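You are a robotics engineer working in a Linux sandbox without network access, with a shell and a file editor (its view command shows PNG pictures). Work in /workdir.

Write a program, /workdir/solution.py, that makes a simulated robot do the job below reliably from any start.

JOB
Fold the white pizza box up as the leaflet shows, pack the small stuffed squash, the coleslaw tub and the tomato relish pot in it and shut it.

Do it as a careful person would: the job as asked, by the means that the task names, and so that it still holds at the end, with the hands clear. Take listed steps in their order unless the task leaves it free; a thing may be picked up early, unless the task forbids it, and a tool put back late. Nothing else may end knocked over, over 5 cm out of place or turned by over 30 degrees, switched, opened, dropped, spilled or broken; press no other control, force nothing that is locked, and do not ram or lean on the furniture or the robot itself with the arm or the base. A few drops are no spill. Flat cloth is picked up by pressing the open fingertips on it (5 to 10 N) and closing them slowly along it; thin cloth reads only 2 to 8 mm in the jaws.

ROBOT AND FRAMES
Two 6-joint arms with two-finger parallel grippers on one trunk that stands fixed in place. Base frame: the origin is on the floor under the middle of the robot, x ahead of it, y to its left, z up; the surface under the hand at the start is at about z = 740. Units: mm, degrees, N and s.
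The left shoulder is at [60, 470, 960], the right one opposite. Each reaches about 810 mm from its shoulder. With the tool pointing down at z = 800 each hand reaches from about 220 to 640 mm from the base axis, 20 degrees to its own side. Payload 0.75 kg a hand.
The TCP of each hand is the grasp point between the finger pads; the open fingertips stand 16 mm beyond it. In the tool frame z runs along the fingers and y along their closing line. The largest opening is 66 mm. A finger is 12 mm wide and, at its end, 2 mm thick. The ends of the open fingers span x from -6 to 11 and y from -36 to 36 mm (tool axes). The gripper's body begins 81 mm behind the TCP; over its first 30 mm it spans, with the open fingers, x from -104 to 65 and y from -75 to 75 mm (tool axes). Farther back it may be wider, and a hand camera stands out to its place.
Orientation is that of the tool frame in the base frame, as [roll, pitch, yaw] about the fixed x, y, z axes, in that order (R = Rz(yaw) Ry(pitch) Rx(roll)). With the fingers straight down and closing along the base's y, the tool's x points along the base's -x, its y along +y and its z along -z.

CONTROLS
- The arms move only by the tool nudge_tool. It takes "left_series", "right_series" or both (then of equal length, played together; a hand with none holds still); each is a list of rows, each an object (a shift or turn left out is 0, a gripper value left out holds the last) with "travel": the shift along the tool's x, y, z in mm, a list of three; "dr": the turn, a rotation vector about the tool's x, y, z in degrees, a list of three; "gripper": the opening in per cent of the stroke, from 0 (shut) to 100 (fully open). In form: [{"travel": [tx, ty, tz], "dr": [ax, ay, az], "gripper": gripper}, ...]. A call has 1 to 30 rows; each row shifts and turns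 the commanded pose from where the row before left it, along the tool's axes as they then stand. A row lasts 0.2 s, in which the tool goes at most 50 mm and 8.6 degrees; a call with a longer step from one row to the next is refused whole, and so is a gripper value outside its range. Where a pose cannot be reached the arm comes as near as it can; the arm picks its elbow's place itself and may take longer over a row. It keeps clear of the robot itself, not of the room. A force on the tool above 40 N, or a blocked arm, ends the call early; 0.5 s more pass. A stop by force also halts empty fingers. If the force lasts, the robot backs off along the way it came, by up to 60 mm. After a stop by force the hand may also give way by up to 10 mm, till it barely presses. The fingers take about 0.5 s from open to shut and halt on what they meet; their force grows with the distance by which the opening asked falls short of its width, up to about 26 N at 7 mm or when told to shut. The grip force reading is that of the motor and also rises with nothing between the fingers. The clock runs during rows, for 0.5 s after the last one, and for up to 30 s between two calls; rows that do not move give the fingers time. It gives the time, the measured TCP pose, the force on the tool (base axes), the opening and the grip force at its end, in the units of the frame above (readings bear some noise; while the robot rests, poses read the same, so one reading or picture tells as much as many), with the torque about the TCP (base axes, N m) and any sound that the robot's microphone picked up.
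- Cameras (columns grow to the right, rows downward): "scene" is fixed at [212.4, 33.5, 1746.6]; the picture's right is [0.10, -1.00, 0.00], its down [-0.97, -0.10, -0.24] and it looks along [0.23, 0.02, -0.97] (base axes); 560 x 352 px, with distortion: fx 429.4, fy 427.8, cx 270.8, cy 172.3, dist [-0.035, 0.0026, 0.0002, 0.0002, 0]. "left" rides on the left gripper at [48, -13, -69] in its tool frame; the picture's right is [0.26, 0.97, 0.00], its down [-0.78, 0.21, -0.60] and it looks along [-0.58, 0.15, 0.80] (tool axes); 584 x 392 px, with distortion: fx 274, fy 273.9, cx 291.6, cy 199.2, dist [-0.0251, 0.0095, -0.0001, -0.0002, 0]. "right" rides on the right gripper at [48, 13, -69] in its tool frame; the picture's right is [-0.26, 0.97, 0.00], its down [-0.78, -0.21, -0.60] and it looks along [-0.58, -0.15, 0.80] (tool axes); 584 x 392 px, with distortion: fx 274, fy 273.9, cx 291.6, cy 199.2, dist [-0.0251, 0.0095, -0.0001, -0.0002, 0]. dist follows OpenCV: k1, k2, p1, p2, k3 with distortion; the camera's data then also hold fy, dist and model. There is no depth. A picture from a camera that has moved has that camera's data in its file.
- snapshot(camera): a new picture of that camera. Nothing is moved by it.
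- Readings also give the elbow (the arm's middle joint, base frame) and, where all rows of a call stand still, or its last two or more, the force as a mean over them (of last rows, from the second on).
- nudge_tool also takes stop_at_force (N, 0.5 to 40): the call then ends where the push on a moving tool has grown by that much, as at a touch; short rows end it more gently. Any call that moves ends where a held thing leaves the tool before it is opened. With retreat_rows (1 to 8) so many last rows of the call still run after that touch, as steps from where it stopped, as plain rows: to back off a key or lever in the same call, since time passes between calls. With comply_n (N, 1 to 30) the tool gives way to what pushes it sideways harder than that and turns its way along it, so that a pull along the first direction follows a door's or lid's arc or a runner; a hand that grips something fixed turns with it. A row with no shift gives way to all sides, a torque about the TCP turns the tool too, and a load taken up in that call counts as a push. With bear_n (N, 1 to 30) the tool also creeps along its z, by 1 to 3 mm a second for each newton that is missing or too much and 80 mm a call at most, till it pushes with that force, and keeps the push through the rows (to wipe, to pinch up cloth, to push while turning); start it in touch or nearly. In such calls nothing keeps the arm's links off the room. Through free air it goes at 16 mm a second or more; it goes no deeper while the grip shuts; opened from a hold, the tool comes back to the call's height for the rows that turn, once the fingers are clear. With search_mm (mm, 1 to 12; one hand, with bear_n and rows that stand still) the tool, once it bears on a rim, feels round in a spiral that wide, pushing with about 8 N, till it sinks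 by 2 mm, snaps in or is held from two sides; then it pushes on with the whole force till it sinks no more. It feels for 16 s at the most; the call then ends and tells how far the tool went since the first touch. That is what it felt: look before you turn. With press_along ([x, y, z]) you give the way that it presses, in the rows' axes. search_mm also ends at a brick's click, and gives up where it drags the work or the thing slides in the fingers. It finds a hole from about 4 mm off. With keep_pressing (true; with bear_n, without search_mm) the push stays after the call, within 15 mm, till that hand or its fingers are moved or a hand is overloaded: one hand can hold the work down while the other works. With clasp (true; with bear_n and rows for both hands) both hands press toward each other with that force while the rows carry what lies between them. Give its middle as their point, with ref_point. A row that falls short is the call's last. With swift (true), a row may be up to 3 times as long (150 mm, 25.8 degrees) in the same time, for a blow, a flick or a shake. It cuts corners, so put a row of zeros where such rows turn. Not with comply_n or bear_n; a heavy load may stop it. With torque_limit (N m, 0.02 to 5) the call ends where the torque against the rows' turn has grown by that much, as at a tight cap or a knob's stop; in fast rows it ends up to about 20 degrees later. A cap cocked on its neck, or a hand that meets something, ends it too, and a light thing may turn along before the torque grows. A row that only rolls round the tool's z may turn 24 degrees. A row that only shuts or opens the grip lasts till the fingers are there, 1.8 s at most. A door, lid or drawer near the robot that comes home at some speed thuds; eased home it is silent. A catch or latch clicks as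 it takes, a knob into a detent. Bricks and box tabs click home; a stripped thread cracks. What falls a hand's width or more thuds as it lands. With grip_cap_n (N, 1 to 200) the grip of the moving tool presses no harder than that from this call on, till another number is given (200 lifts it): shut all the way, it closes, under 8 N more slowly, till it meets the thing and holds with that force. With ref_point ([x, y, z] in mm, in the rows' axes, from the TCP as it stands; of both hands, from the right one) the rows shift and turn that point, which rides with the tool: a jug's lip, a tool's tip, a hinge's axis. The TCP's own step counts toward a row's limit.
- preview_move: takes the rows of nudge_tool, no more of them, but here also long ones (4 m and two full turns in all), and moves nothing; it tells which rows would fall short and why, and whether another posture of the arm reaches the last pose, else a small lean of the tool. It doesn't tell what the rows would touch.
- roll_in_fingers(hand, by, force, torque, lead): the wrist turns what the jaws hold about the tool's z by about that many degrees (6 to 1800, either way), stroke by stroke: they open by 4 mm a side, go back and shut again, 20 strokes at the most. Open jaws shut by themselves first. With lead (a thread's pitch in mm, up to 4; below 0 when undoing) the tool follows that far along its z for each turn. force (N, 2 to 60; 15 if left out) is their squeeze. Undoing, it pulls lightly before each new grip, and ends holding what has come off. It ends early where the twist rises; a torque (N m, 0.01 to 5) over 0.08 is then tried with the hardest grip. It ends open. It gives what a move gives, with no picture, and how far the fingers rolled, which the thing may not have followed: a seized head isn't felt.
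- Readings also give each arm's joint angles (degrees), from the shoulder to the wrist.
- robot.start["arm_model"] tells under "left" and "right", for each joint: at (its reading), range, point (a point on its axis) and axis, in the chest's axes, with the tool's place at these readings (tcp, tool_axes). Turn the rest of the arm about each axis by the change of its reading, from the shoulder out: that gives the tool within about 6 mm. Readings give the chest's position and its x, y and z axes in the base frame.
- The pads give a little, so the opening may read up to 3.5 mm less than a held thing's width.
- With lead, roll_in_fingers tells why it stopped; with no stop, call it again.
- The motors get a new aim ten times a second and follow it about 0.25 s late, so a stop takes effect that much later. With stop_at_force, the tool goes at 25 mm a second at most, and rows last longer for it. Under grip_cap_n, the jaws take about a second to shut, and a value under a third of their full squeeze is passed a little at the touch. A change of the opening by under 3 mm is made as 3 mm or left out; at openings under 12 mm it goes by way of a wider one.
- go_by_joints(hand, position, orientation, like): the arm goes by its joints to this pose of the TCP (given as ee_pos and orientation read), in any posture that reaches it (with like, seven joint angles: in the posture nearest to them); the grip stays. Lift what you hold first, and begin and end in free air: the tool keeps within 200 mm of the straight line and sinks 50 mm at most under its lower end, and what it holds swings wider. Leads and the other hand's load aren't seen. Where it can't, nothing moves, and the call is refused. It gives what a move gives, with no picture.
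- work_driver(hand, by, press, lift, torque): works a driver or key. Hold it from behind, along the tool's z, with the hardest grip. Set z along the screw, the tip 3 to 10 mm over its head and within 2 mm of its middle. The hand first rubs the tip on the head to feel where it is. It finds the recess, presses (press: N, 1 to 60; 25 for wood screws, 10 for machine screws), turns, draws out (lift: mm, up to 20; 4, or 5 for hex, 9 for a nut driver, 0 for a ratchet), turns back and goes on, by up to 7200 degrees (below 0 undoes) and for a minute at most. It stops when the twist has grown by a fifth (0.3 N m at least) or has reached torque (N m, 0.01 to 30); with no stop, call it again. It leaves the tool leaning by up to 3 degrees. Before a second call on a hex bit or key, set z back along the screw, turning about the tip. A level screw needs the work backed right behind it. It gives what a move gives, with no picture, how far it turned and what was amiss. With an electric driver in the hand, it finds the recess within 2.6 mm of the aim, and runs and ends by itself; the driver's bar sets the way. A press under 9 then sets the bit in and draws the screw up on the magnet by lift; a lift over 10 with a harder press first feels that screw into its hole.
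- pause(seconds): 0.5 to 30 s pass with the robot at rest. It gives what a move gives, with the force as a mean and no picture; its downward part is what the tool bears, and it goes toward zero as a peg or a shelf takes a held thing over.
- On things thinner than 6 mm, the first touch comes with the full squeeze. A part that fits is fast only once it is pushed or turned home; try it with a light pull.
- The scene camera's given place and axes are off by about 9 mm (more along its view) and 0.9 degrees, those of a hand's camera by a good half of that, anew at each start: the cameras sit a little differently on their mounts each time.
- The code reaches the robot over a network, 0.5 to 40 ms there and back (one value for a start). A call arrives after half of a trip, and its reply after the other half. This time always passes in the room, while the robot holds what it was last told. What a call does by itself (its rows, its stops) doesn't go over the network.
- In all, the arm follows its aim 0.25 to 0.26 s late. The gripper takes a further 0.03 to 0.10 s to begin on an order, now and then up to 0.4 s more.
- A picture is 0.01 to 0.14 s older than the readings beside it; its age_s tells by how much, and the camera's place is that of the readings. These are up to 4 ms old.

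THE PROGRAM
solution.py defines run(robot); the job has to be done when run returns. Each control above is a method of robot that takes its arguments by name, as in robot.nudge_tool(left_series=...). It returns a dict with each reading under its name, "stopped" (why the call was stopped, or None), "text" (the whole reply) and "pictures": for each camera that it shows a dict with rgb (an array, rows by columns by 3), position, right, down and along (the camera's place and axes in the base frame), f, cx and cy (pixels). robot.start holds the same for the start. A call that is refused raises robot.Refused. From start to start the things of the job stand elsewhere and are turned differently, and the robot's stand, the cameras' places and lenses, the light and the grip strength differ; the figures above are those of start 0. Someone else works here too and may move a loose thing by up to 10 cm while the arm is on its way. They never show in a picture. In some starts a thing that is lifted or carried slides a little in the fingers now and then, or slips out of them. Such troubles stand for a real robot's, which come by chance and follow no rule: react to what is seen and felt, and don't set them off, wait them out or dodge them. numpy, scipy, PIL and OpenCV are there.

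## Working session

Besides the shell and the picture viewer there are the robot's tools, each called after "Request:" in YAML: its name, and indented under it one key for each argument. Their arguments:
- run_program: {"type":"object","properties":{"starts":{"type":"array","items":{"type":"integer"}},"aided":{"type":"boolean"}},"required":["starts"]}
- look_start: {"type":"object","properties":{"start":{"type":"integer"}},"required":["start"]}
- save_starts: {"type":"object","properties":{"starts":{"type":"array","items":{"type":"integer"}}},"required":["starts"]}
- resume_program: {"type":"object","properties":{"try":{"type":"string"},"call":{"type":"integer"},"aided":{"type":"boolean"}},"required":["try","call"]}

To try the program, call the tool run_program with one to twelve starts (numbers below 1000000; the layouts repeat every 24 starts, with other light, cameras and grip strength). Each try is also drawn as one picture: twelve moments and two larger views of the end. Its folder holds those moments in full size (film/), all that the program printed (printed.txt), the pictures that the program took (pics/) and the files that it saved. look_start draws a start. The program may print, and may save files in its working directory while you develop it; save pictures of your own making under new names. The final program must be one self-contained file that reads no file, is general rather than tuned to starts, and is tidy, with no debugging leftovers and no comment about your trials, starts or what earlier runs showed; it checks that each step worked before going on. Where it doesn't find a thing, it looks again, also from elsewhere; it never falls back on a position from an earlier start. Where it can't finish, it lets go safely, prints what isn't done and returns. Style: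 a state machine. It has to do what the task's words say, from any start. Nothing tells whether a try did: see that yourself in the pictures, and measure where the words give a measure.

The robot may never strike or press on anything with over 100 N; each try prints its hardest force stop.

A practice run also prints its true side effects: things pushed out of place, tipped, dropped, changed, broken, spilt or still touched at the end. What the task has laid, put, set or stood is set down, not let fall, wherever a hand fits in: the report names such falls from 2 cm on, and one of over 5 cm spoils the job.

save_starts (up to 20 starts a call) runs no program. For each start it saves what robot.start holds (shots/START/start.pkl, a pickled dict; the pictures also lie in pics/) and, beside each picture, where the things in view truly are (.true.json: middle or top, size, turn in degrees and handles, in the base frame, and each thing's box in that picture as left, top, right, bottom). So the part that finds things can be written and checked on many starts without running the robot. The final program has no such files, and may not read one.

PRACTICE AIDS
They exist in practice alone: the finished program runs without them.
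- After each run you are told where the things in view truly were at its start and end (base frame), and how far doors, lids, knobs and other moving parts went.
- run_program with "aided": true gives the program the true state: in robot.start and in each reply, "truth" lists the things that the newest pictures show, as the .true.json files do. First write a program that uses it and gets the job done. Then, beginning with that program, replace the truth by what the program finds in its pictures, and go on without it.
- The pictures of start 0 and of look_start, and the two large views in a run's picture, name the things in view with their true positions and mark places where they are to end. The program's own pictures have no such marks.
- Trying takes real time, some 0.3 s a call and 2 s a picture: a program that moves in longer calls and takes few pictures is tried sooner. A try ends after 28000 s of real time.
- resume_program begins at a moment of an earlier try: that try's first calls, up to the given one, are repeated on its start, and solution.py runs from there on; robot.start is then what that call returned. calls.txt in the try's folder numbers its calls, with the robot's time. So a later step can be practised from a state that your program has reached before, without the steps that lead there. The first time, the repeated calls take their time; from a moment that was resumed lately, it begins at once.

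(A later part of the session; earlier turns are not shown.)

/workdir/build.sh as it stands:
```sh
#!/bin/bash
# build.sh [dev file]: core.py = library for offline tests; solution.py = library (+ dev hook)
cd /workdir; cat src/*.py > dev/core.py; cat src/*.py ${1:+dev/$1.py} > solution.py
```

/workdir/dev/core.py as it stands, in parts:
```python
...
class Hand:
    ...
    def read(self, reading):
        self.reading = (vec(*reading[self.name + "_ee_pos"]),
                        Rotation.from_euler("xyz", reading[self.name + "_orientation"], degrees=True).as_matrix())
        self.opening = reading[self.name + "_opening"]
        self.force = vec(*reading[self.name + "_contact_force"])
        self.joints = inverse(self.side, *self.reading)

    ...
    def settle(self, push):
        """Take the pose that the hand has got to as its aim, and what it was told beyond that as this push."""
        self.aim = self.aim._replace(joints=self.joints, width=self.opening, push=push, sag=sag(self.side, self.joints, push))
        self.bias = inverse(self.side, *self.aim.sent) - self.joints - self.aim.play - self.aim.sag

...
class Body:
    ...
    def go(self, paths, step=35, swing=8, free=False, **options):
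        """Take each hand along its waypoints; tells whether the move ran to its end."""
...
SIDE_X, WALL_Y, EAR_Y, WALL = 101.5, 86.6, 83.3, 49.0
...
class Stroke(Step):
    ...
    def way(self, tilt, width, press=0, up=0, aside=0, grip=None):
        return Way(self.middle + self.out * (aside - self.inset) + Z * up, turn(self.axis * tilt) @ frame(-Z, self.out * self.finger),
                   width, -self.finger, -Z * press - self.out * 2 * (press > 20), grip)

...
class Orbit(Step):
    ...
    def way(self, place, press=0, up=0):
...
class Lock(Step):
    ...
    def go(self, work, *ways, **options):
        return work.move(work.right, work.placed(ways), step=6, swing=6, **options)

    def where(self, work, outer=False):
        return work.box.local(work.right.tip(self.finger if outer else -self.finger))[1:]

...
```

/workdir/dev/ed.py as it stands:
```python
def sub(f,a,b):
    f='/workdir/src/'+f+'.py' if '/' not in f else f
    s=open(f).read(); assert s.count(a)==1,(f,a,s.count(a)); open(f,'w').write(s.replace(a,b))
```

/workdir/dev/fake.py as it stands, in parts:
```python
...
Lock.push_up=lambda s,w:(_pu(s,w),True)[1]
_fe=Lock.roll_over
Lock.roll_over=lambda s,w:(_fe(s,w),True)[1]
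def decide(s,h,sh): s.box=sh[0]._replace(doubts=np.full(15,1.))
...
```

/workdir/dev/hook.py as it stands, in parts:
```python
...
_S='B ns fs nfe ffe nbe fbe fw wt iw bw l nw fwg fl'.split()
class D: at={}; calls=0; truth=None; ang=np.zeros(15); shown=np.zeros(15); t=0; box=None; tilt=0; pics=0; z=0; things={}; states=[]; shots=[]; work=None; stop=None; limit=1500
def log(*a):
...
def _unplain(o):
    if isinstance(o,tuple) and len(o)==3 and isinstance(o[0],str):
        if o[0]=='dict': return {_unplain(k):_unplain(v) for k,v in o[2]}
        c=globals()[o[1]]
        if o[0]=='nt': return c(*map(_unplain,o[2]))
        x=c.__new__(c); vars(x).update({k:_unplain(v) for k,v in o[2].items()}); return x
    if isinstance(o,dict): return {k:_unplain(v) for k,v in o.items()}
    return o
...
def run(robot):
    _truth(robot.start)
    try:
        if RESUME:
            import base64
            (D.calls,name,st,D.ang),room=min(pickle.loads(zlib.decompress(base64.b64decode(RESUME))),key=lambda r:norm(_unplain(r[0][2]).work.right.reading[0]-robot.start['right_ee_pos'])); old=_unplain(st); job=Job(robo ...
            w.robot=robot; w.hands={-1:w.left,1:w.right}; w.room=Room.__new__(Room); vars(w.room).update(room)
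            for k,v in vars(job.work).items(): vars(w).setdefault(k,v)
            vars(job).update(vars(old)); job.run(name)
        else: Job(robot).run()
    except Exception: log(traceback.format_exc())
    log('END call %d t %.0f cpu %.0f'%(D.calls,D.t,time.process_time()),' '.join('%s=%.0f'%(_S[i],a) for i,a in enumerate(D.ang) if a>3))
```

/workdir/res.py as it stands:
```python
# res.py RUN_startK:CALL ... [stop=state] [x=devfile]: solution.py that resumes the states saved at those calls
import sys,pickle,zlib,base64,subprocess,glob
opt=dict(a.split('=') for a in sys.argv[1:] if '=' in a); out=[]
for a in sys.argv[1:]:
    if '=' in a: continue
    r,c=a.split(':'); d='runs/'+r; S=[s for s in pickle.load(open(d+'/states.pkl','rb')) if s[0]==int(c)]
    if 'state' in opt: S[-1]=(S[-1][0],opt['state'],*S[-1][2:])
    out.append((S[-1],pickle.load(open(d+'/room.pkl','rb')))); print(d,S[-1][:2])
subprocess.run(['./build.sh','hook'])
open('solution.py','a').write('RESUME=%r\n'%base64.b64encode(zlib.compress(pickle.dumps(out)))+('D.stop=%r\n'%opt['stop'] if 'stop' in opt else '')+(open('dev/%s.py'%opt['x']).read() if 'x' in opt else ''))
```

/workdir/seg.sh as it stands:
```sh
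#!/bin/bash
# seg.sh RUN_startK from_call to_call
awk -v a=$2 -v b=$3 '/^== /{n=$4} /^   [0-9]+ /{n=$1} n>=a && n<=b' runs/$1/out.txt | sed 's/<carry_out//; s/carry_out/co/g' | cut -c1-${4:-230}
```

```bash
cd /workdir; grep -n "^==\|PRINT" runs/094_start0/out.txt | cut -c1-150 | head -50; awk '/== set_front/{c++} c==1' runs/094_start0/out.txt | sed 's/<carry_out//' | head -60 | cut -c1-190
```

```text
1:== turn_ears call 202 t 0 cpu 1 angles ns=84 fs=81 nfe=72 ffe=68 nbe=66 fbe=70
2:== square_ears call 202 t 0 cpu 1 angles ns=84 fs=81 nfe=72 ffe=68 nbe=66 fbe=70
14:== square_ears call 213 t 326 cpu 1 angles ns=84 fs=82 nfe=90 ffe=68 nbe=66 fbe=70
26:== square_ears call 224 t 351 cpu 2 angles ns=84 fs=80 nfe=89 ffe=90 nbe=66 fbe=70
37:== square_ears call 234 t 372 cpu 4 angles ns=71 fs=80 nfe=89 ffe=90 nbe=92 fbe=70
48:== square_ears call 244 t 395 cpu 5 angles ns=71 fs=74 nfe=89 ffe=90 nbe=92 fbe=91
49:== crease_roll call 244 t 395 cpu 5 angles ns=71 fs=74 nfe=89 ffe=90 nbe=92 fbe=91
67:== crease_roll call 260 t 414 cpu 5 angles ns=71 fs=76 nfe=89 ffe=92 nbe=92 fbe=91 wt=13
84:== crease_roll call 275 t 431 cpu 6 angles ns=71 fs=76 nfe=89 ffe=92 nbe=92 fbe=91 wt=23
100:== crease_roll call 289 t 452 cpu 7 angles ns=71 fs=75 nfe=89 ffe=91 nbe=92 fbe=91 wt=37
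119:== crease_roll call 307 t 477 cpu 9 angles ns=72 fs=74 nfe=93 ffe=90 nbe=91 fbe=90 wt=74
120:== raise_front call 307 t 477 cpu 9 angles ns=72 fs=74 nfe=93 ffe=90 nbe=91 fbe=90 wt=74
138:== raise_front call 323 t 496 cpu 10 angles ns=72 fs=74 nfe=93 ffe=90 nbe=91 fbe=90 fw=18 wt=73 iw=3
155:== raise_front call 338 t 512 cpu 11 angles ns=72 fs=73 nfe=93 ffe=90 nbe=91 fbe=90 fw=29 wt=75 iw=5
156:== set_front call 338 t 512 cpu 11 angles ns=72 fs=73 nfe=93 ffe=90 nbe=91 fbe=90 fw=29 wt=75 iw=5
177:== lock_front call 359 t 566 cpu 12 angles ns=72 fs=78 nfe=93 ffe=90 nbe=91 fbe=91 fw=50 wt=59
213:== raise_front call 390 t 616 cpu 16 angles ns=90 fs=88 nfe=92 ffe=92 nbe=91 fbe=90 fw=53 wt=73 iw=4
214:== set_front call 390 t 616 cpu 16 angles ns=90 fs=88 nfe=92 ffe=92 nbe=91 fbe=90 fw=53 wt=73 iw=4
234:== lock_front call 410 t 672 cpu 17 angles ns=90 fs=88 nfe=92 ffe=92 nbe=91 fbe=89 fw=54 wt=70 iw=7
267:== raise_front call 438 t 718 cpu 21 angles ns=88 fs=87 nfe=92 ffe=92 nbe=90 fbe=89 fw=54 wt=73 iw=3
268:== set_front call 438 t 718 cpu 21 angles ns=88 fs=87 nfe=92 ffe=92 nbe=90 fbe=89 fw=54 wt=73 iw=3
289:== lock_front call 457 t 765 cpu 23 angles ns=87 fs=87 nfe=92 ffe=92 nbe=91 fbe=89 fw=54 wt=69 iw=5
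313:== raise_front call 477 t 805 cpu 27 angles ns=89 fs=88 nfe=92 ffe=92 nbe=91 fbe=89 fw=53 wt=74 iw=3
314:== set_front call 477 t 805 cpu 27 angles ns=89 fs=88 nfe=92 ffe=92 nbe=91 fbe=89 fw=53 wt=74 iw=3
335:== lock_front call 498 t 859 cpu 28 angles ns=88 fs=88 nfe=92 ffe=92 nbe=91 fbe=89 fw=54 wt=70 iw=7
360:== raise_front call 519 t 899 cpu 32 angles ns=89 fs=88 nfe=92 ffe=92 nbe=92 fbe=89 fw=54 wt=72 iw=4
361:== set_front call 519 t 899 cpu 32 angles ns=89 fs=88 nfe=92 ffe=92 nbe=92 fbe=89 fw=54 wt=72 iw=4
381:== lock_front call 539 t 953 cpu 33 angles ns=87 fs=88 nfe=92 ffe=92 nbe=92 fbe=89 fw=55 wt=68 iw=5
406:== raise_front call 561 t 991 cpu 38 angles ns=88 fs=87 nfe=92 ffe=92 nbe=93 fbe=89 fw=43 wt=59
407:== set_front call 561 t 991 cpu 38 angles ns=88 fs=87 nfe=92 ffe=92 nbe=93 fbe=89 fw=43 wt=59
427:== lock_front call 581 t 1047 cpu 39 angles ns=88 fs=88 nfe=96 ffe=92 nbe=94 fbe=89 fw=51 wt=61
453:== raise_front call 603 t 1088 cpu 42 angles ns=88 fs=88 nfe=92 ffe=92 nbe=94 fbe=89 fw=53 wt=70
454:== set_front call 603 t 1088 cpu 42 angles ns=88 fs=88 nfe=92 ffe=92 nbe=94 fbe=89 fw=53 wt=70
475:== lock_front call 624 t 1143 cpu 43 angles ns=87 fs=88 nfe=92 ffe=92 nbe=94 fbe=89 fw=54 wt=65
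502:== raise_front call 647 t 1186 cpu 47 angles ns=87 fs=88 nfe=92 ffe=92 nbe=93 fbe=88 fw=55 wt=70
503:== set_front call 647 t 1186 cpu 47 angles ns=87 fs=88 nfe=92 ffe=92 nbe=93 fbe=88 fw=55 wt=70
523:== lock_front call 667 t 1241 cpu 48 angles ns=87 fs=88 nfe=94 ffe=92 nbe=93 fbe=88 fw=54 wt=67 iw=4
549:== raise_front call 689 t 1280 cpu 51 angles ns=90 fs=87 nfe=92 ffe=92 nbe=90 fbe=89 fw=54 wt=70
550:== set_front call 689 t 1280 cpu 51 angles ns=90 fs=87 nfe=92 ffe=92 nbe=90 fbe=89 fw=54 wt=70
570:== lock_front call 709 t 1334 cpu 52 angles ns=91 fs=88 nfe=92 ffe=92 nbe=91 fbe=88 fw=55 wt=63
595:== raise_front call 730 t 1373 cpu 54 angles ns=88 fs=87 nfe=92 ffe=92 nbe=91 fbe=88 fw=55 wt=70
596:== set_front call 730 t 1373 cpu 54 angles ns=88 fs=87 nfe=92 ffe=92 nbe=91 fbe=88 fw=55 wt=70
617:== lock_front call 751 t 1429 cpu 56 angles ns=89 fs=88 nfe=92 ffe=92 nbe=91 fbe=88 fw=54 wt=63
641:== raise_front call 771 t 1466 cpu 59 angles ns=89 fs=88 nfe=92 ffe=92 nbe=91 fbe=88 fw=55 wt=70 iw=3
642:== set_front call 771 t 1466 cpu 59 angles ns=89 fs=88 nfe=92 ffe=92 nbe=91 fbe=88 fw=55 wt=70 iw=3
662:== lock_front call 791 t 1521 cpu 60 angles ns=90 fs=88 nfe=92 ffe=92 nbe=91 fbe=87 fw=55 wt=64
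687:== raise_front call 812 t 1560 cpu 63 angles ns=88 fs=88 nfe=92 ffe=92 nbe=91 fbe=88 fw=56 wt=70 iw=3
688:== set_front call 812 t 1560 cpu 63 angles ns=88 fs=88 nfe=92 ffe=92 nbe=91 fbe=88 fw=56 wt=70 iw=3
708:== lock_front call 832 t 1615 cpu 64 angles ns=88 fs=88 nfe=92 ffe=93 nbe=91 fbe=87 fw=55 wt=65 iw=3
733:== raise_front call 853 t 1654 cpu 68 angles ns=89 fs=88 nfe=92 ffe=92 nbe=91 fbe=87 fw=55 wt=70 iw=3
== set_front call 338 t 512 cpu 11 angles ns=72 fs=73 nfe=93 ffe=90 nbe=91 fbe=90 fw=29 wt=75 iw=5
 STEP WallStroke {'crease': 'fw', 'finger': 1, 'middle': array([15.0, 86.6, 2.8])} margin 42 at [357.1 -186.8] 3 cpu 0.0
   339 travel:430<approach r e [-0.1 -1.6 2.3] tip [12.4 80.4 104.7] F [-4.6 -4.0 0.6] op 66.0/0 box 360,-190 3
  LOOK 28 right 65 0.93 blur 1.3 moved [-0.2 -0.7] 0.1 err [-3.0 2.6] -0.2 rise 0.2 [-0.1 0.0] ns 72(72)~5.0 nfe 93(92)~5.0 wt 74(77)~2.0 iw 4(1)~2.3 0.4s
   341 home_in:408<land r e [4.5 4.5 5.1] tip [16.8 73.0 13.8] F [2.5 2.6 0.3] op 66.0/0 box 360,-190 3
   342 home_in:412<land r e [-1.3 -1.7 -4.6] tip [10.9 66.7 4.3] F [3.6 4.0 -1.5] op 66.0/0 box 360,-190 3
   343 home_in:412<land r e [-1.1 -0.3 -2.0] tip [11.0 68.2 6.8] F [-0.6 0.2 -2.8] op 66.0/0 box 360,-190 3
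   344 touch:1351<land r e [-0.6 -0.1 0.3] tip [11.5 68.7 3.2] F [-0.5 0.2 18.9] op 65.3/0 box 360,-190 3
  LOOK 29 right FAILED box 360,-190 3
   346 land:1528 r e [-0.6 -0.4 -0.3] tip [11.7 68.7 2.7] F [3.6 6.3 29.1] op 65.1/0 box 360,-190 3
   347 bend:1555<bend r e [-0.5 -3.1 -0.3] tip [11.8 68.8 2.9] F [0.7 3.2 23.8] op 55.8/4 fw=40 box 360,-190 3
   348 bend:1556<bend r e [-0.4 -4.0 -0.9] tip [11.7 68.9 3.0] F [1.2 0.5 26.1] op 48.5/0 fw=64 box 360,-190 3
   349 bend:1556<bend r e [-0.3 -3.5 -0.5] tip [11.8 68.8 3.7] F [1.6 -0.2 22.5] op 45.1/0 nfe=101 ffe=99 fw=80 wt=70 box 360,-190 3
   350 bend:1556<bend r e [0.4 -0.3 1.4] tip [12.5 70.1 4.4] F [-2.7 -5.8 24.1] op 45.1/0 ns=76 fs=77 nfe=108 ffe=106 fw=88 wt=65 box 360,-190 3
   352 bend:1597 r e [-0.5 3.1 1.7] tip [11.5 73.2 4.3] F [1.0 -1.2 18.7] op 45.3/0 nfe=94 ffe=92 fw=80 box 360,-190 3
   353 bend:1597 r e [-0.5 3.3 0.3] tip [11.5 73.0 3.1] F [-0.5 1.7 23.5] op 33.7/0 nfe=98 ffe=97 fw=84 box 360,-190 3
   354 bend:1597 r e [-1.1 3.5 0.2] tip [11.0 72.7 2.9] F [1.5 4.1 20.9] op 23.4/0 ns=77 fs=79 nfe=93 ffe=91 wt=52 iw=-2 box 360,-190 3
   355 bend:1597 r e [-1.1 4.4 0.4] tip [12.1 72.8 3.0] F [-0.1 3.2 23.1] op 22.2/5 fw=83 wt=50 box 359,-190 3
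   357 straighten:1585 r e [-2.3 -2.4 -0.2] tip [11.4 73.2 2.9] F [-3.2 -3.3 21.3] op 66.0/0 fw=50 wt=61 box 359,-197 3
   358 withdraw:1336 r e [-2.4 -3.3 -1.0] tip [7.9 62.4 120.2] F [0.3 0.4 -2.7] op 66.0/0 box 362,-191 3
  LOOK 30 right 68 0.91 blur 1.5 moved [2.6 -1.3] -0.5 err [-2.3 2.4] -0.6 rise -0.3 [0.1 -0.0] ns 72(77)~5.0 fs 78(79)~0.7 nfe 93(93)~5.0 ffe 90(90)~0.9 fw 50(50)~0.8 wt 59(61)~2.8 iw 1(-1)
== lock_front call 359 t 566 cpu 12 angles ns=72 fs=78 nfe=93 ffe=90 nbe=91 fbe=91 fw=50 wt=59
 CARRY Slide [107.0 40.0 28.0] [359.6 -188.7] 2 -> [335.6 -168.7] 2
   360 travel:430<approach r e [-0.4 -0.1 -0.7] tip [104.7 41.3 87.2] F [0.8 0.1 1.4] op 66.0/0 box 362,-191 3
  LOOK 31 right 30 0.83 blur 1.1 moved [1.2 0.6] -0.0 err [-1.1 3.0] -0.7 rise 1.3 [0.0 -0.1] ns 72(77)~5.0 nfe 93(93)~5.0 iw 1(-1)~2.5 0.2s
   362 home_in:408<carry r e [-0.7 -0.6 -3.5] tip [105.5 41.2 58.5] F [-2.6 -1.6 0.6] op 23.0/0 box 362,-191 3
   363 carry:1086<g r e [2.1 1.5 2.5] tip [108.5 43.3 30.5] F [1.2 1.8 0.8] op 23.0/0 box 362,-191 3
   364 carry:1087<g r e [0.5 2.3 1.0] tip [101.1 45.2 29.0] F [1.5 1.8 10.0] op 2.1/26 fs=88 box 367,-190 2
   365 carry:1089<g r e [2.6 1.5 0.1] tip [100.9 44.2 29.1] F [5.5 4.3 1.6] op 1.9/26 fs=90 box 345,-172 3
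   366 withdraw:1336<carry r e [-1.9 0.2 -2.4] tip [96.3 42.8 85.7] F [-1.1 -0.2 -2.7] op 65.6/0 fs=88 box 345,-172 3
  LOOK 32 right FAILED box 345,-172 3
   368 travel:430<find r e [-1.8 -3.1 -6.3] tip [-52.6 -152.4 163.6] F [2.9 1.7 0.3] op 65.6/0 box 345,-172 3
  LOOK 33 right 145 0.83 blur 0.8 moved [8.7 0.7] -0.2 err [-0.6 4.4] -0.8 rise 1.2 [-0.1 0.0] ns 77(77)~1.2 nfe 92(93)~1.6 iw 0(-1)~2.3 0.5s
 CARRY Slide [102.7 40.0 28.0] [344.2 -167.7] 2 -> [332.2 -167.7] 2
   370 travel:430<approach r e [-5.7 1.6 0.9] tip [96.8 44.5 89.0] F [-3.9 -3.2 1.6] op 65.6/0 box 345,-172 3
  LOOK 34 right 26 0.81 blur 1.3 moved [-1.4 -0.7] -0.1 err [-1.9 3.7] -0.9 rise 0.8 [-0.0 0.1] 0.1s
   372 home_in:408<carry r e [2.7 4.7 3.2] tip [104.3 46.8 65.1] F [0.6 0.5 1.5] op 23.9/0 box 345,-172 3
   373 home_in:412<carry r e [0.4 -3.4 -4.7] tip [101.7 38.5 57.4] F [5.7 4.3 -1.3] op 23.9/0 box 345,-172 3
   374 home_in:412<carry r e [-1.1 -1.0 0.2] tip [100.2 41.1 62.2] F [-0.3 0.7 -2.9] op 23.9/0 box 345,-172 3
   375 carry:1086<g r e [-0.1 0.8 4.7] tip [101.3 42.9 32.7] F [-1.1 -1.6 1.0] op 23.9/0 box 345,-172 3
   376 carry:1087<g r e [0.2 1.0 3.2] tip [101.6 42.1 31.1] F [-2.3 -1.5 8.6] op 2.0/26 box 345,-171 3
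   377 carry:1089<g r e [4.5 0.4 2.1] tip [99.3 43.7 31.1] F [5.8 4.4 0.2] op 1.9/26 fs=91 box 341,-172 3
   378 withdraw:1336<carry r e [-2.2 -0.9 1.0] tip [93.5 42.4 89.0] F [0.3 -0.6 -1.9] op 66.0/0 fs=88 box 340,-172 3
  LOOK 35 right 27 0.75 blur 1.2 moved [5.9 -0.9] 0.4 err [-1.7 3.8] -0.4 rise 0.4 [-0.0 -0.1] 0.3s
 STEP Lock {'x': -10, 'finger': 1} margin 23 at [338.1 -168.3] 3 cpu 2.6
   380 travel:430<approach r e [0.4 -1.4 3.4] tip [-10.5 124.1 119.6] F [-1.4 -2.1 0.3] op 66.0/0 box 340,-172 3
  LOOK 36 right 62 0.87 blur 1.9 moved [-0.7 -1.0] 0.3 err [-2.4 2.8] -0.1 rise 0.7 [-0.2 0.0] 0.1s
   382 home_in:408<push_up r e [0.5 1.1 0.4] tip [-11.7 123.7 72.3] F [0.6 1.5 1.5] op 66.0/0 box 340,-172 3
   383 push_up:1728 r e [1.7 -1.3 -3.9] tip [-11.7 64.4 54.5] F [4.3 5.8 0.7] op 65.9/0 ns=84 nfe=119 fw=79 wt=92 iw=2 box 342,-193 3
   384 push_up:1730 r e [2.4 -0.6 -3.7] tip [-11.6 51.1 49.1] F [3.7 5.4 4.9] op 65.7/0 ns=92 nfe=129 ffe=97 fw=87 box 343,-200 3
   385 push_up:1731 r e [2.0 -0.4 -3.4] tip [-11.8 51.5 48.7] F [3.5 8.5 11.0] op 65.5/0 box 343,-202 3
   386 roll_over:1744 r e [0.3 -5.4 -2.5] tip [-12.0 50.3 48.8] F [2.1 6.8 6.1] op 43.9/4 ffe=96 iw=4 box 342,-217 3
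   387 roll_over:1752 r e [0.5 1.1 8.3] tip [-11.8 64.3 49.3] F [-0.6 -0.5 22.4] op 45.5/2 box 343,-229 3
  STOP stopped in row 2 (right hand): the force on the tool passed its limit at 44 N (the readings are from after the
   388 roll_over:1752 r e [0.0 0.0 0.0] tip [-11.3 65.0 49.9] F [-1.4 -0.9 3.5] op 41.6/0 box 343,-229 3
   389 withdraw:1336<give_up r e [-0.4 -1.2 -6.6] tip [-10.1 116.9 108.9] F [-0.2 -0.7 -2.8] op 66.0/0 ns=87 nfe=93 ffe=89 fw=51 wt=77 iw=2 box 343,-239 4
  LOOK 37 right 28 0.79 blur 2.3 moved [-1.7 -18.0] 0.6 err [-3.6 5.0] -0.5 rise -0.6 [-0.0 0.2] ns 90(87)~2.3 fs 88(88)~1.2 nfe 92(93)~6.0 ffe 92(89)~6.0 fw 53(51)~1.6 wt 73(77)~3.7 iw 4(2)
== raise_front call 390 t 616 cpu 16 angles ns=90 fs=88 nfe=92 ffe=92 nbe=91 fbe=90 fw=53 wt=73 iw=4
```

```bash
cd /workdir; grep "push_up\|roll_over\|STOP\|seat" runs/094_start0/out.txt | grep -v home_in | sed 's/<carry_out//' | sed -n 8,60p | cut -c1-170; ./seg.sh 094_start0 202 244 170 | grep -v "home_in\|travel"
```

```text
   430 push_up:1728 r e [0.6 -4.6 -4.6] tip [-12.8 65.9 53.7] F [5.4 4.6 0.4] op 65.5/0 nfe=102 ffe=95 fw=74 wt=97 box 361,-155 23
   431 push_up:1730 r e [-0.9 -6.2 -4.7] tip [-13.1 51.5 48.1] F [4.3 4.2 2.0] op 65.4/0 ns=92 fs=91 nfe=111 ffe=103 fw=83 iw=5 box 363,-163 23
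   432 push_up:1731 r e [-1.3 -5.0 -5.0] tip [-13.4 50.8 47.1] F [2.4 4.6 9.4] op 65.2/0 box 363,-163 23
   433 roll_over:1744 r e [0.4 -6.9 -2.1] tip [-13.0 52.2 47.4] F [2.7 4.9 4.5] op 43.4/6 ffe=101 wt=95 box 371,-180 23
   434 roll_over:1752 r e [1.4 -1.7 7.0] tip [-12.4 55.0 47.2] F [-1.9 -0.7 17.7] op 44.4/2 ffe=99 iw=8 box 373,-183 23
   435 roll_over:1752 r e [1.6 -3.8 13.4] tip [-12.2 55.4 46.6] F [-8.4 -5.2 27.4] op 42.6/3 wt=93 iw=11 box 373,-183 23
  STOP stopped in row 2 (right hand): the force on the tool passed its limit at 45 N (the readings are from after the
   436 roll_over:1752 r e [0.0 0.0 0.0] tip [-12.4 57.7 47.7] F [-1.0 -0.2 5.4] op 38.3/7 nfe=109 ffe=96 iw=9 box 375,-181 23
  STOP stopped in row 1 (right hand): the held thing left the tool; the commanded pose is now the measured one
   469 push_up:1728 r e [1.4 -4.1 -2.1] tip [-12.4 66.5 56.1] F [2.7 6.6 -0.9] op 65.6/0 fs=88 nfe=97 ffe=90 fw=69 wt=98 box 334,-220 3
   470 push_up:1730 r e [1.4 -6.9 -2.9] tip [-11.4 50.0 49.8] F [3.2 4.7 0.8] op 65.5/0 ns=90 fs=90 nfe=110 ffe=102 fw=81 iw=3 box 334,-227 4
   471 push_up:1731 r e [0.5 -8.4 -5.1] tip [-12.1 48.5 47.3] F [2.7 6.7 6.6] op 65.4/0 nfe=112 ffe=104 fw=83 wt=96 iw=6 box 334,-229 4
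   472 roll_over:1744 r e [0.3 -6.6 -2.4] tip [-11.2 52.5 47.6] F [1.9 3.5 -0.1] op 45.1/5 nfe=110 ffe=97 box 334,-251 4
   473 roll_over:1752 r e [0.3 0.5 7.1] tip [-10.8 56.8 47.4] F [-0.8 -1.3 16.1] op 45.8/3 ffe=95 nbe=91 iw=8 box 334,-253 4
   474 roll_over:1752 r e [2.7 0.8 14.3] tip [-10.5 56.3 47.1] F [-3.8 -6.7 26.5] op 43.2/3 wt=94 iw=10 box 336,-249 4
  STOP stopped in row 3 (right hand): the force on the tool passed its limit at 57 N (the readings are from after the
   475 roll_over:1752 r e [0.0 0.0 0.0] tip [-12.4 55.8 47.4] F [-2.6 -0.9 12.0] op 43.4/0 fbe=90 wt=92 iw=12 box 338,-246 3
   510 push_up:1728 r e [2.4 -2.0 -2.7] tip [-12.1 66.7 55.8] F [2.3 6.5 0.6] op 65.9/0 nfe=97 fw=70 wt=97 box 338,-204 5
   511 push_up:1730 r e [2.1 -5.0 -3.6] tip [-12.4 48.6 49.6] F [2.4 4.7 0.6] op 65.9/0 ns=91 fs=90 nfe=110 ffe=102 fw=82 iw=3 box 338,-210 5
   512 push_up:1731 r e [1.6 -5.8 -5.3] tip [-12.8 46.9 47.3] F [1.1 4.4 3.8] op 65.8/0 nfe=111 ffe=104 fw=84 iw=6 box 338,-211 5
   513 roll_over:1744 r e [1.3 -5.6 0.6] tip [-13.9 65.9 48.9] F [0.3 2.1 2.8] op 30.6/6 ffe=96 box 340,-240 4
   514 roll_over:1752 r e [1.3 1.5 5.3] tip [-13.4 70.3 49.4] F [1.2 1.8 12.8] op 31.7/1 box 340,-242 4
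   515 roll_over:1752 r e [1.5 1.1 9.5] tip [-13.1 70.6 49.2] F [-2.2 -2.5 19.9] op 32.0/2 box 340,-242 4
   516 roll_over:1752 r e [3.7 1.0 13.5] tip [-12.2 69.9 49.1] F [-4.8 -5.5 33.2] op 27.3/3 ffe=93 box 341,-238 4
  STOP stopped in row 2 (right hand): the force on the tool passed its limit at 45 N (the readings are from after the
   517 roll_over:1752 r e [0.0 0.0 0.0] tip [-12.7 70.0 49.9] F [-0.2 -0.3 3.1] op 27.4/0 nfe=108 ffe=92 box 342,-237 4
   556 push_up:1728 r e [-0.3 -2.7 1.3] tip [-14.9 66.2 59.3] F [3.0 4.8 -0.5] op 66.0/0 fw=67 wt=96 box 334,-199 6
   557 push_up:1730 r e [-0.2 -5.5 -0.9] tip [-14.7 48.3 51.9] F [3.7 4.9 0.8] op 65.9/0 ns=89 nfe=107 ffe=99 fw=79 iw=3 box 334,-205 6
   558 push_up:1731 r e [-1.0 -9.4 -4.5] tip [-15.6 43.5 48.0] F [2.5 3.0 3.5] op 65.9/0 ns=91 fs=91 nfe=112 ffe=104 fw=84 box 334,-206 6
   559 roll_over:1744 r e [-0.0 -6.2 -4.0] tip [-14.3 102.9 44.3] F [1.5 2.4 0.2] op 22.3/1 ns=86 fs=88 nfe=93 ffe=90 fw=47 wt=60 iw=-2 box 339,-272 5
   595 push_up:1728 r e [4.2 2.0 -1.7] tip [-11.2 71.4 56.7] F [3.7 5.7 -0.6] op 65.9/0 fw=70 wt=95 iw=3 box 341,-192 4
   596 push_up:1730 r e [4.0 -0.6 -3.6] tip [-12.1 52.8 49.4] F [3.7 4.5 0.9] op 65.9/0 ns=90 fs=90 nfe=110 ffe=101 fw=85 box 342,-197 4
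   597 push_up:1731 r e [3.9 -1.3 -4.9] tip [-12.2 50.2 47.5] F [2.6 5.4 5.8] op 65.7/0 nfe=113 ffe=103 fw=87 box 342,-197 4
   598 roll_over:1744 r e [1.0 -6.8 -2.2] tip [-12.6 54.2 47.6] F [1.5 3.3 4.0] op 40.4/2 ffe=96 iw=5 box 341,-217 4
   599 roll_over:1752 r e [1.5 2.5 7.6] tip [-12.3 63.9 48.3] F [0.9 -0.3 14.6] op 41.4/2 nfe=110 ffe=92 box 342,-223 4
   600 roll_over:1752 r e [2.4 1.5 13.9] tip [-12.4 64.2 48.3] F [-3.9 -4.4 25.1] op 39.6/2 iw=7 box 343,-222 4
  STOP stopped in row 2 (right hand): the force on the tool passed its limit at 48 N (the readings are from after the
   601 roll_over:1752 r e [0.0 0.0 0.0] tip [-12.3 64.1 48.4] F [-1.4 -1.2 7.6] op 33.9/1 box 345,-217 4
   639 push_up:1728 r e [0.8 -2.8 -3.9] tip [-13.4 63.1 54.6] F [3.1 5.7 -0.1] op 65.5/0 nfe=99 fw=76 wt=94 box 334,-194 5
   640 push_up:1730 r e [1.2 -4.4 -5.7] tip [-13.6 46.5 47.3] F [3.4 4.9 1.3] op 65.5/0 ns=92 fs=91 nfe=111 ffe=103 fw=87 iw=3 box 335,-200 5
   641 push_up:1731 r e [0.4 -4.5 -6.3] tip [-13.3 45.9 46.1] F [3.9 7.4 8.5] op 65.2/0 iw=6 box 335,-201 6
   642 roll_over:1744 r e [1.1 -9.3 -3.3] tip [-13.1 44.8 46.3] F [1.8 4.0 -0.6] op 50.2/3 ffe=97 wt=93 box 337,-223 6
   643 roll_over:1752 r e [1.6 -1.7 7.7] tip [-13.9 61.6 47.6] F [-1.9 -3.6 17.0] op 46.6/4 nfe=109 ffe=94 box 339,-235 5
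   644 roll_over:1752 r e [4.5 -0.3 14.6] tip [-12.2 61.7 47.1] F [-3.7 -6.0 26.3] op 43.2/4 iw=8 box 341,-230 6
  STOP stopped in row 3 (right hand): the force on the tool passed its limit at 54 N (the readings are from after the
   645 roll_over:1752 r e [0.0 0.0 0.0] tip [-12.1 61.7 48.0] F [1.3 -0.6 5.3] op 44.0/0 box 342,-229 6
   681 push_up:1728 r e [2.2 -1.1 -4.4] tip [-12.7 63.6 53.8] F [2.3 6.0 -0.4] op 65.6/0 nfe=100 ffe=92 fw=77 wt=94 box 353,-227 -2
   682 push_up:1730 r e [2.5 -4.8 -6.0] tip [-13.0 44.9 46.8] F [3.5 5.9 0.7] op 65.5/0 ns=92 fs=91 nfe=111 ffe=102 fw=87 iw=3 box 353,-233 -2
   683 push_up:1731 r e [2.0 -4.7 -6.5] tip [-13.4 43.0 45.9] F [3.1 7.2 7.0] op 65.3/0 iw=5 box 353,-233 -2
   684 roll_over:1744 r e [0.6 -6.8 -2.5] tip [-13.1 46.8 46.3] F [0.9 4.2 1.5] op 47.5/3 ffe=97 wt=93 box 350,-256 -2
   685 roll_over:1752 r e [1.1 -1.5 6.1] tip [-12.6 52.0 45.8] F [-0.5 -2.1 15.0] op 46.9/3 iw=9 box 350,-259 -2
   686 roll_over:1752 r e [2.5 -1.3 12.8] tip [-12.8 51.0 45.2] F [-4.1 -6.2 26.6] op 42.5/4 nfe=109 ffe=94 wt=90 iw=12 box 352,-254 -2
  STOP stopped in row 2 (right hand): the force on the tool passed its limit at 45 N (the readings are from after the
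== turn_ears call 202 t 0 cpu 1 angles ns=84 fs=81 nfe=72 ffe=68 nbe=66 fbe=70
== square_ears call 202 t 0 cpu 1 angles ns=84 fs=81 nfe=72 ffe=68 nbe=66 fbe=70
 STEP SecondOrbit {'corner': (-1, 1), 'finger': 1} margin 57 at [357.7 -168.2] 2 cpu 0.0
  LOOK 1 right 75 0.88 blur 0.8 moved [-0.8 1.5] -0.1 err [-2.1 3.4] -0.4 rise 0.6 [-0.1 0.1] 0.1s
   208 touch:1351 r e [-0.7 -0.5 -1.4] tip [-40.8 64.5 1.6] F [3.0 2.3 20.8] op 65.7/0 box 359,-170 2
   209 co:1637<_so r e [-2.4 -0.5 0.2] tip [-42.9 63.9 3.0] F [-0.6 1.1 15.0] op 39.7/0 ns=74 nfe=158 box 359,-170 2
   211 co:1639<_so r e [-0.2 -0.2 -0.0] tip [-40.4 65.6 3.0] F [-2.6 -5.9 19.0] op 53.1/0 ns=71 nfe=93 box 359,-171 2
   212 withdraw:1336 r e [-1.5 0.3 -3.2] tip [-41.7 65.0 74.8] F [-0.3 -0.7 -1.0] op 66.0/0 box 359,-170 2
  LOOK 2 right 64 0.77 blur 0.7 moved [0.3 0.5] -0.1 err [-1.8 3.9] -0.5 rise -1.1 [0.1 -0.0] ns 84(71)~5.0 nfe 90(93)~1.2 0.5s
== square_ears call 213 t 326 cpu 1 angles ns=84 fs=82 nfe=90 ffe=68 nbe=66 fbe=70
 STEP SecondOrbit {'corner': (1, 1), 'finger': -1} margin 79 at [357.1 -166.2] 2 cpu 0.0
  LOOK 3 right 47 0.70 blur 0.9 moved [1.2 -0.0] 0.0 err [-0.6 3.9] -0.4 rise 0.3 [0.1 -0.1] ns 84(71)~4.3 0.6s
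   219 touch:1351 r e [-1.7 -3.7 -1.9] tip [36.8 61.3 1.3] F [1.6 1.7 11.8] op 65.3/0 box 359,-170 2
   220 co:1637<_so r e [-4.1 -5.6 0.0] tip [32.9 58.0 3.0] F [-3.4 -3.8 14.7] op 36.7/1 fs=79 ffe=153 box 360,-169 2
   222 co:1639<_so r e [-5.1 -6.4 -0.4] tip [33.4 59.0 2.9] F [-6.5 -6.6 18.7] op 54.3/2 fs=74 ffe=90 box 358,-171 2
   223 withdraw:1336 r e [-0.6 -3.9 6.4] tip [37.9 62.3 84.0] F [-3.9 -4.7 0.2] op 65.5/0 box 359,-171 2
  LOOK 4 right 47 0.76 blur 0.9 moved [0.5 -1.5] 0.3 err [-0.1 3.4] -0.1 rise -0.9 [0.0 -0.2] ns 84(71)~4.3 fs 80(74)~1.7 ffe 90(90)~0.6 0.4s
== square_ears call 224 t 351 cpu 2 angles ns=84 fs=80 nfe=89 ffe=90 nbe=66 fbe=70
 STEP SecondOrbit {'corner': (-1, -1), 'finger': 1} margin 56 at [358.8 -167.6] 2 cpu 0.0
  LOOK 5 right 26 0.63 blur 1.1 moved [-1.6 1.0] -0.3 err [-1.7 4.4] -0.4 rise 0.6 [-0.0 0.2] ns 70(71)~0.7 fs 80(74)~2.0 0.4s
   229 touch:1351 r e [-0.3 -0.5 -1.6] tip [-41.0 -57.5 1.4] F [0.3 -0.2 17.9] op 65.3/0 box 359,-171 2
   230 co:1637<_so r e [-0.4 0.0 0.1] tip [-38.5 -54.4 2.9] F [3.3 1.6 19.0] op 40.7/0 ns=76 nbe=158 box 357,-173 2
   232 co:1639<_so r e [-0.7 -0.8 0.1] tip [-39.0 -56.3 3.1] F [1.8 3.1 5.8] op 53.7/1 ns=72 nbe=92 box 357,-172 2
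   233 withdraw:1336 r e [-2.1 -2.9 0.7] tip [-40.4 -58.7 81.3] F [2.8 2.3 -2.1] op 66.0/0 box 357,-172 2
  LOOK 6 right 38 0.68 blur 1.0 moved [-1.5 -1.5] -0.4 err [-1.2 3.8] -0.8 rise -1.1 [-0.1 -0.1] ns 71(72)~0.6 fs 80(74)~2.0 nbe 92(92)~0.6 1.2s
== square_ears call 234 t 372 cpu 4 angles ns=71 fs=80 nfe=89 ffe=90 nbe=92 fbe=70
 STEP SecondOrbit {'corner': (1, -1), 'finger': -1} margin 57 at [355.7 -168.3] 1 cpu 0.0
  LOOK 7 right 56 0.85 blur 1.2 moved [-0.0 -1.3] 0.2 err [-1.2 2.5] -0.6 rise -0.7 [-0.4 -0.2] 0.1s
   239 touch:1351 r e [-2.2 -1.1 -2.8] tip [34.5 -60.3 0.2] F [2.8 0.8 16.0] op 65.7/0 box 357,-172 2
   240 co:1637<_so r e [-2.4 -0.2 -0.2] tip [34.5 -58.1 2.7] F [-3.2 -1.5 23.9] op 39.7/0 fs=78 fbe=155 box 357,-173 2
   242 co:1639<_so r e [-3.5 1.2 -0.2] tip [32.4 -58.3 2.7] F [-2.6 -1.7 14.8] op 53.5/0 fs=74 fbe=91 box 357,-172 2
   243 withdraw:1336 r e [-2.9 -2.5 -0.7] tip [32.9 -62.6 79.4] F [-0.0 -0.1 -2.0] op 65.7/0 box 358,-171 2
  LOOK 8 right 67 0.91 blur 1.3 moved [1.5 0.7] 0.0 err [-0.8 2.2] -0.5 rise -0.9 [0.0 0.1] fs 74(74)~1.0 fbe 91(91)~0.6 0.3s
== square_ears call 244 t 395 cpu 5 angles ns=71 fs=74 nfe=89 ffe=90 nbe=92 fbe=91
== crease_roll call 244 t 395 cpu 5 angles ns=71 fs=74 nfe=89 ffe=90 nbe=92 fbe=91
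 STEP Stroke {'crease': 'wt', 'finger': 1, 'middle': array([15.0, 135.6, 2.8])} margin 44 at [357.2 -168.8] 1 cpu 0.0
```

```bash
cd /workdir; cp src_093/* src/
sed -i 's/^_fe=Lock.roll_over/_fe=Lock.free_ears/; s/^Lock.roll_over=lambda/Lock.free_ears=lambda/' dev/fake.py; cd dev; cat > _f.py <<'EOF'
from ed import sub
sub('g_fold','''        hand.settle(-Z * 14)
        self.go(work, self.way(y, z - 2, 18, width, 13, 2), *[self.way(y, z - 2, 18, width + 16, 13, 2)] * 2,
                self.way(y, z - 4, 0, width + 12, 13, 2))
''','''        hand.settle(-Z * 18)
        self.go(work, self.way(y, z - 2, 18, width, 11, 2), self.way(y - 2, z - 3, 29, width, 6, 2))
        z += np.clip(WALL + 8 - self.where(work, outer=True)[1], 0, 6)
        self.go(work, self.way(y - 2, z - 3, 29, width, 6, 2), *[self.way(y - 4, z - 3, 29, width + 24, 6, 2)] * 2)
        self.go(work, self.way(y - 6, z - 5, 0, width + 24, 7, 2))
''')
sub('g_fold','''((210, 0, 13, 2), (220, 1, 13, 1), (230, 2, 12, 0), (240, 2, 11, -1),
                                          (250, 3, 9, -2), (260, 4, 7, -2))''','''((210, 0, 9, 2), (220, 1, 11, 1), (230, 2, 12, 0), (240, 2, 11, -1),
                                          (250, 3, 9, -2), (260, 4, 7, -2))''')
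sub('g_fold','self.way(10, 45, 18, 50),','self.way(15, 43, 29, 55),')
EOF
python3 _f.py; cd ..; python3 - <<'EOF'
s=open('res.py').read()
s=s.replace("+(open('dev/%s.py'","+'D.more=%s\\n'%opt.get('limit',120)+(open('dev/%s.py'")
open('res.py','w').write(s)
s=open('dev/hook.py').read()
s=s.replace("old=_unplain(st);","D.limit=D.calls+D.more; old=_unplain(st);").replace("limit=1500","limit=1150")
open('dev/hook.py','w').write(s)
EOF
for k in 0 6 16 37; do grep -m1 "== lock_front" runs/093_start$k/out.txt; done;  python3 res.py 093_start0:315 stop=square_ears limit=20
```

```text
== lock_front call 315 t 470 cpu 30 angles ns=78 fs=79 nfe=72 ffe=79 nbe=66 fbe=69 fw=50 wt=60
== lock_front call 334 t 501 cpu 32 angles ns=83 fs=75 nfe=71 ffe=76 nbe=69 fbe=64 fw=49 wt=62
== lock_front call 328 t 536 cpu 33 angles ns=78 fs=80 nfe=65 ffe=79 nbe=68 fbe=66 fw=48 wt=65
== lock_front call 321 t 486 cpu 30 angles ns=82 fs=80 nfe=75 ffe=70 nbe=69 fbe=66 fw=53 wt=66
runs/093_start0 (315, 'lock_front')
```

Request:
resume_program:
  try: "runs/093_start0"
  call: 315
  aided: true

```text
start 0: the program ran to its end; ended at 560 s after 65 calls; force stops 0; side effects: none; picture: runs/095_start0/film.png
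truly, at the start (base frame, mm): white pizza box middle [437.0, -16.0, 741.0], turned 175.0 degrees; small stuffed squash middle [590.0, 323.0, 768.0], turned -76.0 degrees; white pizza box inside top [437.0, -17.0, 743.0], turned 175.0 degrees; coleslaw tub middle [473.0, 294.0, 769.0], turned -76.0 degrees; tomato relish pot middle [399.0, 275.0, 765.0], turned -76.0 degrees; white pizza box right side middle [311.0, -5.0, 741.0], turned to 0.0 degrees (shut 90.0, open 0.0); white pizza box right back ear middle [302.0, -116.0, 741.0], turned to 0.0 degrees (shut 90.0, open 0.0); white pizza box back wall middle [428.0, -127.0, 741.0], turned to -0.0 degrees (shut 90.0, open 0.0); white pizza box right front ear middle [321.0, 107.0, 741.0], turned to -0.0 degrees (shut 90.0, open 0.0); white pizza box front wall middle [446.0, 95.0, 741.0], turned to -0.0 degrees (shut 90.0, open 0.0); white pizza box wall top middle [449.0, 123.0, 741.0], turned to -0.0 degrees (shut 90.0, open 0.0); white pizza box right lid wing middle [303.0, -226.0, 741.0], turned to 0.0 degrees (shut 90.0, open 0.0); white pizza box lid middle [419.0, -232.0, 741.0], turned to 0.0 degrees (shut 90.0, open 0.0); white pizza box left side middle [563.0, -26.0, 741.0], turned to 0.0 degrees (shut 90.0, open 0.0); white pizza box inner wall middle [451.0, 150.0, 741.0], turned to -0.0 degrees (shut 90.0, open 0.0); white pizza box left back ear middle [553.0, -137.0, 741.0], turned to 0.0 degrees (shut 90.0, open 0.0)
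truly, at the end (base frame, mm): white pizza box middle [345.0, -296.0, 741.0], turned -177.0 degrees; small stuffed squash middle [590.0, 323.0, 768.0], turned -76.0 degrees; white pizza box inside top [345.0, -298.0, 743.0], turned -177.0 degrees; coleslaw tub middle [473.0, 294.0, 769.0], turned -76.0 degrees; tomato relish pot middle [399.0, 275.0, 765.0], turned -76.0 degrees; white pizza box inner wall middle [339.0, -185.0, 810.0], turned to -0.4 degrees (shut 90.0, open 0.0); white pizza box wall top middle [338.0, -180.0, 783.0], turned to 50.4 degrees (shut 90.0, open 0.0); white pizza box front wall middle [339.0, -194.0, 761.0], turned to 51.0 degrees (shut 90.0, open 0.0); white pizza box right front ear middle [264.0, -213.0, 770.0], turned to 80.7 degrees (shut 90.0, open 0.0); white pizza box left front ear middle [415.0, -205.0, 769.0], turned to 82.3 degrees (shut 90.0, open 0.0); white pizza box right side middle [240.0, -303.0, 766.0], turned to 81.8 degrees (shut 90.0, open 0.0); white pizza box left side middle [449.0, -290.0, 766.0], turned to 83.8 degrees (shut 90.0, open 0.0); white pizza box right back ear middle [271.0, -395.0, 769.0], turned to 65.9 degrees (shut 90.0, open 0.0); white pizza box left back ear middle [429.0, -384.0, 769.0], turned to 69.5 degrees (shut 90.0, open 0.0); white pizza box back wall middle [352.0, -408.0, 742.0], turned to 0.0 degrees (shut 90.0, open 0.0); white pizza box lid middle [358.0, -513.0, 742.0], turned to -0.0 degrees (shut 90.0, open 0.0)
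truly, parts that move: white pizza box right side turns from 90 (shut) to 0 (open) degrees: 0 at the start, 0 to 91.6 on the way, 81.8 at the end; white pizza box right back ear turns from 90 (shut) to 0 (open) degrees: 0 at the start, 0 to 66.6 on the way, 65.9 at the end; white pizza box back wall turns from 90 (shut) to 0 (open) degrees: -0 at the start, -0.5 to 0.1 on the way, 0 at the end; white pizza box right front ear turns from 90 (shut) to 0 (open) degrees: -0 at the start, -0 to 119.8 on the way, 80.7 at the end; white pizza box front wall turns from 90 (shut) to 0 (open) degrees: -0 at the start, -0.2 to 90.7 on the way, 51 at the end; white pizza box wall top turns from 90 (shut) to 0 (open) degrees: -0 at the start, -0 to 139.8 on the way, 50.4 at the end; white pizza box right lid wing turns from 90 (shut) to 0 (open) degrees: 0 at the start, 0 to 0.2 on the way, 0.2 at the end; white pizza box lid turns from 90 (shut) to 0 (open) degrees: 0 at the start, -0.2 to 0.2 on the way, -0 at the end
```

```bash
cd /workdir; grep -v "home_in\|travel" runs/095_start0/out.txt | sed 's/<carry_out//' | tail -32 | cut -c1-180
```

```text
 STEP Lock {'x': -10, 'finger': 1} margin 29 at [335.0 -170.5] 3 cpu 4.7
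  LOOK 9 right 58 0.88 blur 2.1 moved [-2.6 -0.1] 0.1 err [-3.3 4.6] -0.7 rise 1.3 [-0.2 0.2] ns 88(79)~2.0 nfe 72(78)~5.0 ffe 79(84)~2.0 0.4s
   355 push_up:1730 r e [0.3 -0.5 -5.0] tip [-13.1 65.8 53.1] F [2.9 6.2 3.1] op 65.9/0 ns=87 nfe=120 ffe=103 fw=83 wt=92 iw=2 box 338,-192 4
   356 push_up:1732 r e [0.2 1.3 -3.6] tip [-13.7 54.7 48.9] F [2.5 6.9 7.5] op 65.7/0 ns=92 fs=90 ffe=89 fw=87 iw=4 box 339,-200 4
   357 push_up:1733 r e [0.5 1.9 -3.0] tip [-13.4 54.5 48.8] F [3.4 8.1 15.4] op 65.5/0 box 339,-201 4
   358 free_ears:1746 r e [1.0 -7.0 -1.9] tip [-13.6 53.3 48.7] F [1.6 4.6 8.7] op 40.6/6 nfe=118 box 340,-214 4
   359 free_ears:1752 r e [1.6 -3.6 0.5] tip [-12.8 53.0 49.0] F [-1.8 -1.9 19.4] op 44.4/0 iw=5 box 340,-217 4
   360 free_ears:1753 r e [1.7 -0.6 0.6] tip [-13.0 53.3 49.0] F [-2.9 -3.0 24.7] op 34.9/0 wt=94 iw=4 box 340,-214 4
   361 free_ears:1755 r e [1.6 -4.9 -0.1] tip [-13.4 84.4 51.0] F [-1.5 4.5 25.4] op 36.0/1 nfe=91 ffe=94 fw=91 wt=96 iw=1 box 340,-218 3
   362 free_ears:1758 r e [1.6 -3.4 0.0] tip [-13.3 84.7 51.2] F [-3.4 5.1 25.3] op 33.0/1 ffe=91 box 340,-221 3
   363 free_ears:1761 r e [2.6 -3.5 -0.8] tip [-12.5 84.6 50.6] F [-0.8 0.4 20.5] op 33.2/1 box 340,-221 3
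   364 roll_over:1772 r e [2.2 1.4 -4.2] tip [-11.9 52.4 38.3] F [2.2 -0.5 1.7] op 32.7/0 wt=99 iw=14 box 340,-221 4
   365 roll_over:1774 r e [-2.2 0.7 -6.3] tip [-12.7 46.2 37.6] F [0.1 -0.7 0.6] op 57.5/0 iw=12 box 336,-218 4
   366 roll_over:1775 r e [3.0 -11.2 -10.7] tip [-10.1 62.1 32.9] F [-1.3 -0.8 0.9] op 57.7/0 ns=86 fs=87 nfe=85 ffe=86 fw=54 wt=78 iw=-1 box 340,-249 4
   367 roll_over:1781 r e [-1.1 -7.7 -12.6] tip [-12.7 83.0 24.5] F [1.0 2.1 -2.0] op 36.6/0 box 341,-281 4
   368 roll_over:1781 r e [-0.2 -9.0 -11.0] tip [-12.7 86.2 21.6] F [-0.6 1.7 1.0] op 33.6/0 fw=52 box 342,-283 4
   369 roll_over:1781 r e [-1.5 -8.8 -13.9] tip [-13.8 92.1 14.8] F [0.4 2.2 1.2] op 28.6/0 box 342,-285 4
   370 roll_over:1781 r e [-2.4 -10.9 -14.1] tip [-13.5 96.9 11.4] F [-2.1 -2.0 1.0] op 23.7/0 fw=50 wt=75 box 341,-288 4
   371 roll_over:1781 r e [-0.1 -10.6 -11.0] tip [-14.1 96.3 11.8] F [-2.6 -2.4 13.8] op 21.0/13 fw=54 wt=71 box 342,-284 3
   372 roll_over:1781 r e [2.8 -10.6 -7.8] tip [-14.2 94.4 13.3] F [-3.4 -4.1 14.3] op 15.6/12 ns=84 fs=86 fw=65 wt=56 iw=-2 box 343,-277 2
   373 seat:1794 r e [4.7 -1.2 -5.0] tip [-12.9 92.9 14.6] F [2.7 3.2 -2.1] op 3.9/7 nfe=89 ffe=89 fw=87 wt=26 iw=-5 box 345,-265 3
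   374 seat:1797 r e [4.6 -1.0 0.1] tip [-12.8 94.4 12.9] F [-4.8 -4.8 13.7] op 4.2/8 fw=84 box 345,-266 3
   375 seat:1799 r e [2.8 -1.3 -5.7] tip [-14.6 118.2 7.0] F [2.0 3.3 -1.3] op 30.4/0 nfe=83 ffe=84 fw=54 wt=52 iw=-1 box 346,-287 3
   376 seat:1794 r e [5.0 -4.5 -5.5] tip [-13.2 92.1 14.1] F [3.0 2.7 -1.6] op 3.0/26 ns=82 fs=84 nfe=89 ffe=89 fw=88 wt=24 iw=-6 box 346,-270 3
   377 seat:1797 r e [5.5 -2.1 0.4] tip [-14.4 92.4 13.1] F [-7.8 -5.9 17.2] op 3.0/26 fw=86 box 346,-268 2
   378 seat:1799 r e [2.6 -2.6 -6.4] tip [-13.5 116.9 6.6] F [2.2 2.4 -3.7] op 30.2/0 nfe=82 ffe=83 fw=55 wt=50 iw=-0 box 345,-291 3
   379 carry_out:1695<step r e [0.1 -8.6 -5.3] tip [-15.0 114.1 104.2] F [3.2 2.6 -0.7] op 66.0/0 fw=51 box 345,-296 3
  LOOK 10 right FAILED box 345,-296 3
  LOOK 10 right 36 0.67 blur 2.8 moved [1.3 -0.8] -0.4 err [-4.2 29.5] -0.1 rise -2.5 [0.1 0.0] ns 89(82)~2.0 nfe 89(81)~2.0 ffe 89(82)~2.0 fw 89(51)~2.0 wt 93(50)~5.7 iw 64(-0)~5.
  LOOK 10 right 56 0.85 blur 3.1 moved [1.8 -4.9] -0.4 err [-3.5 5.4] -0.1 rise -0.9 [0.2 0.1] ns 86(82)~6.0 fs 83(84)~1.1 nfe 80(81)~6.0 ffe 80(82)~6.0 fw 57(51)~4.0 wt 79(50)~6.1
== raise_front call 380 t 560 cpu 7 angles ns=86 fs=83 nfe=80 ffe=80 nbe=67 fbe=69 fw=57 wt=79 iw=32
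END call 380 t 560 cpu 7 ns=82 fs=84 nfe=81 ffe=82 nbe=66 fbe=70 fw=51 wt=50
```

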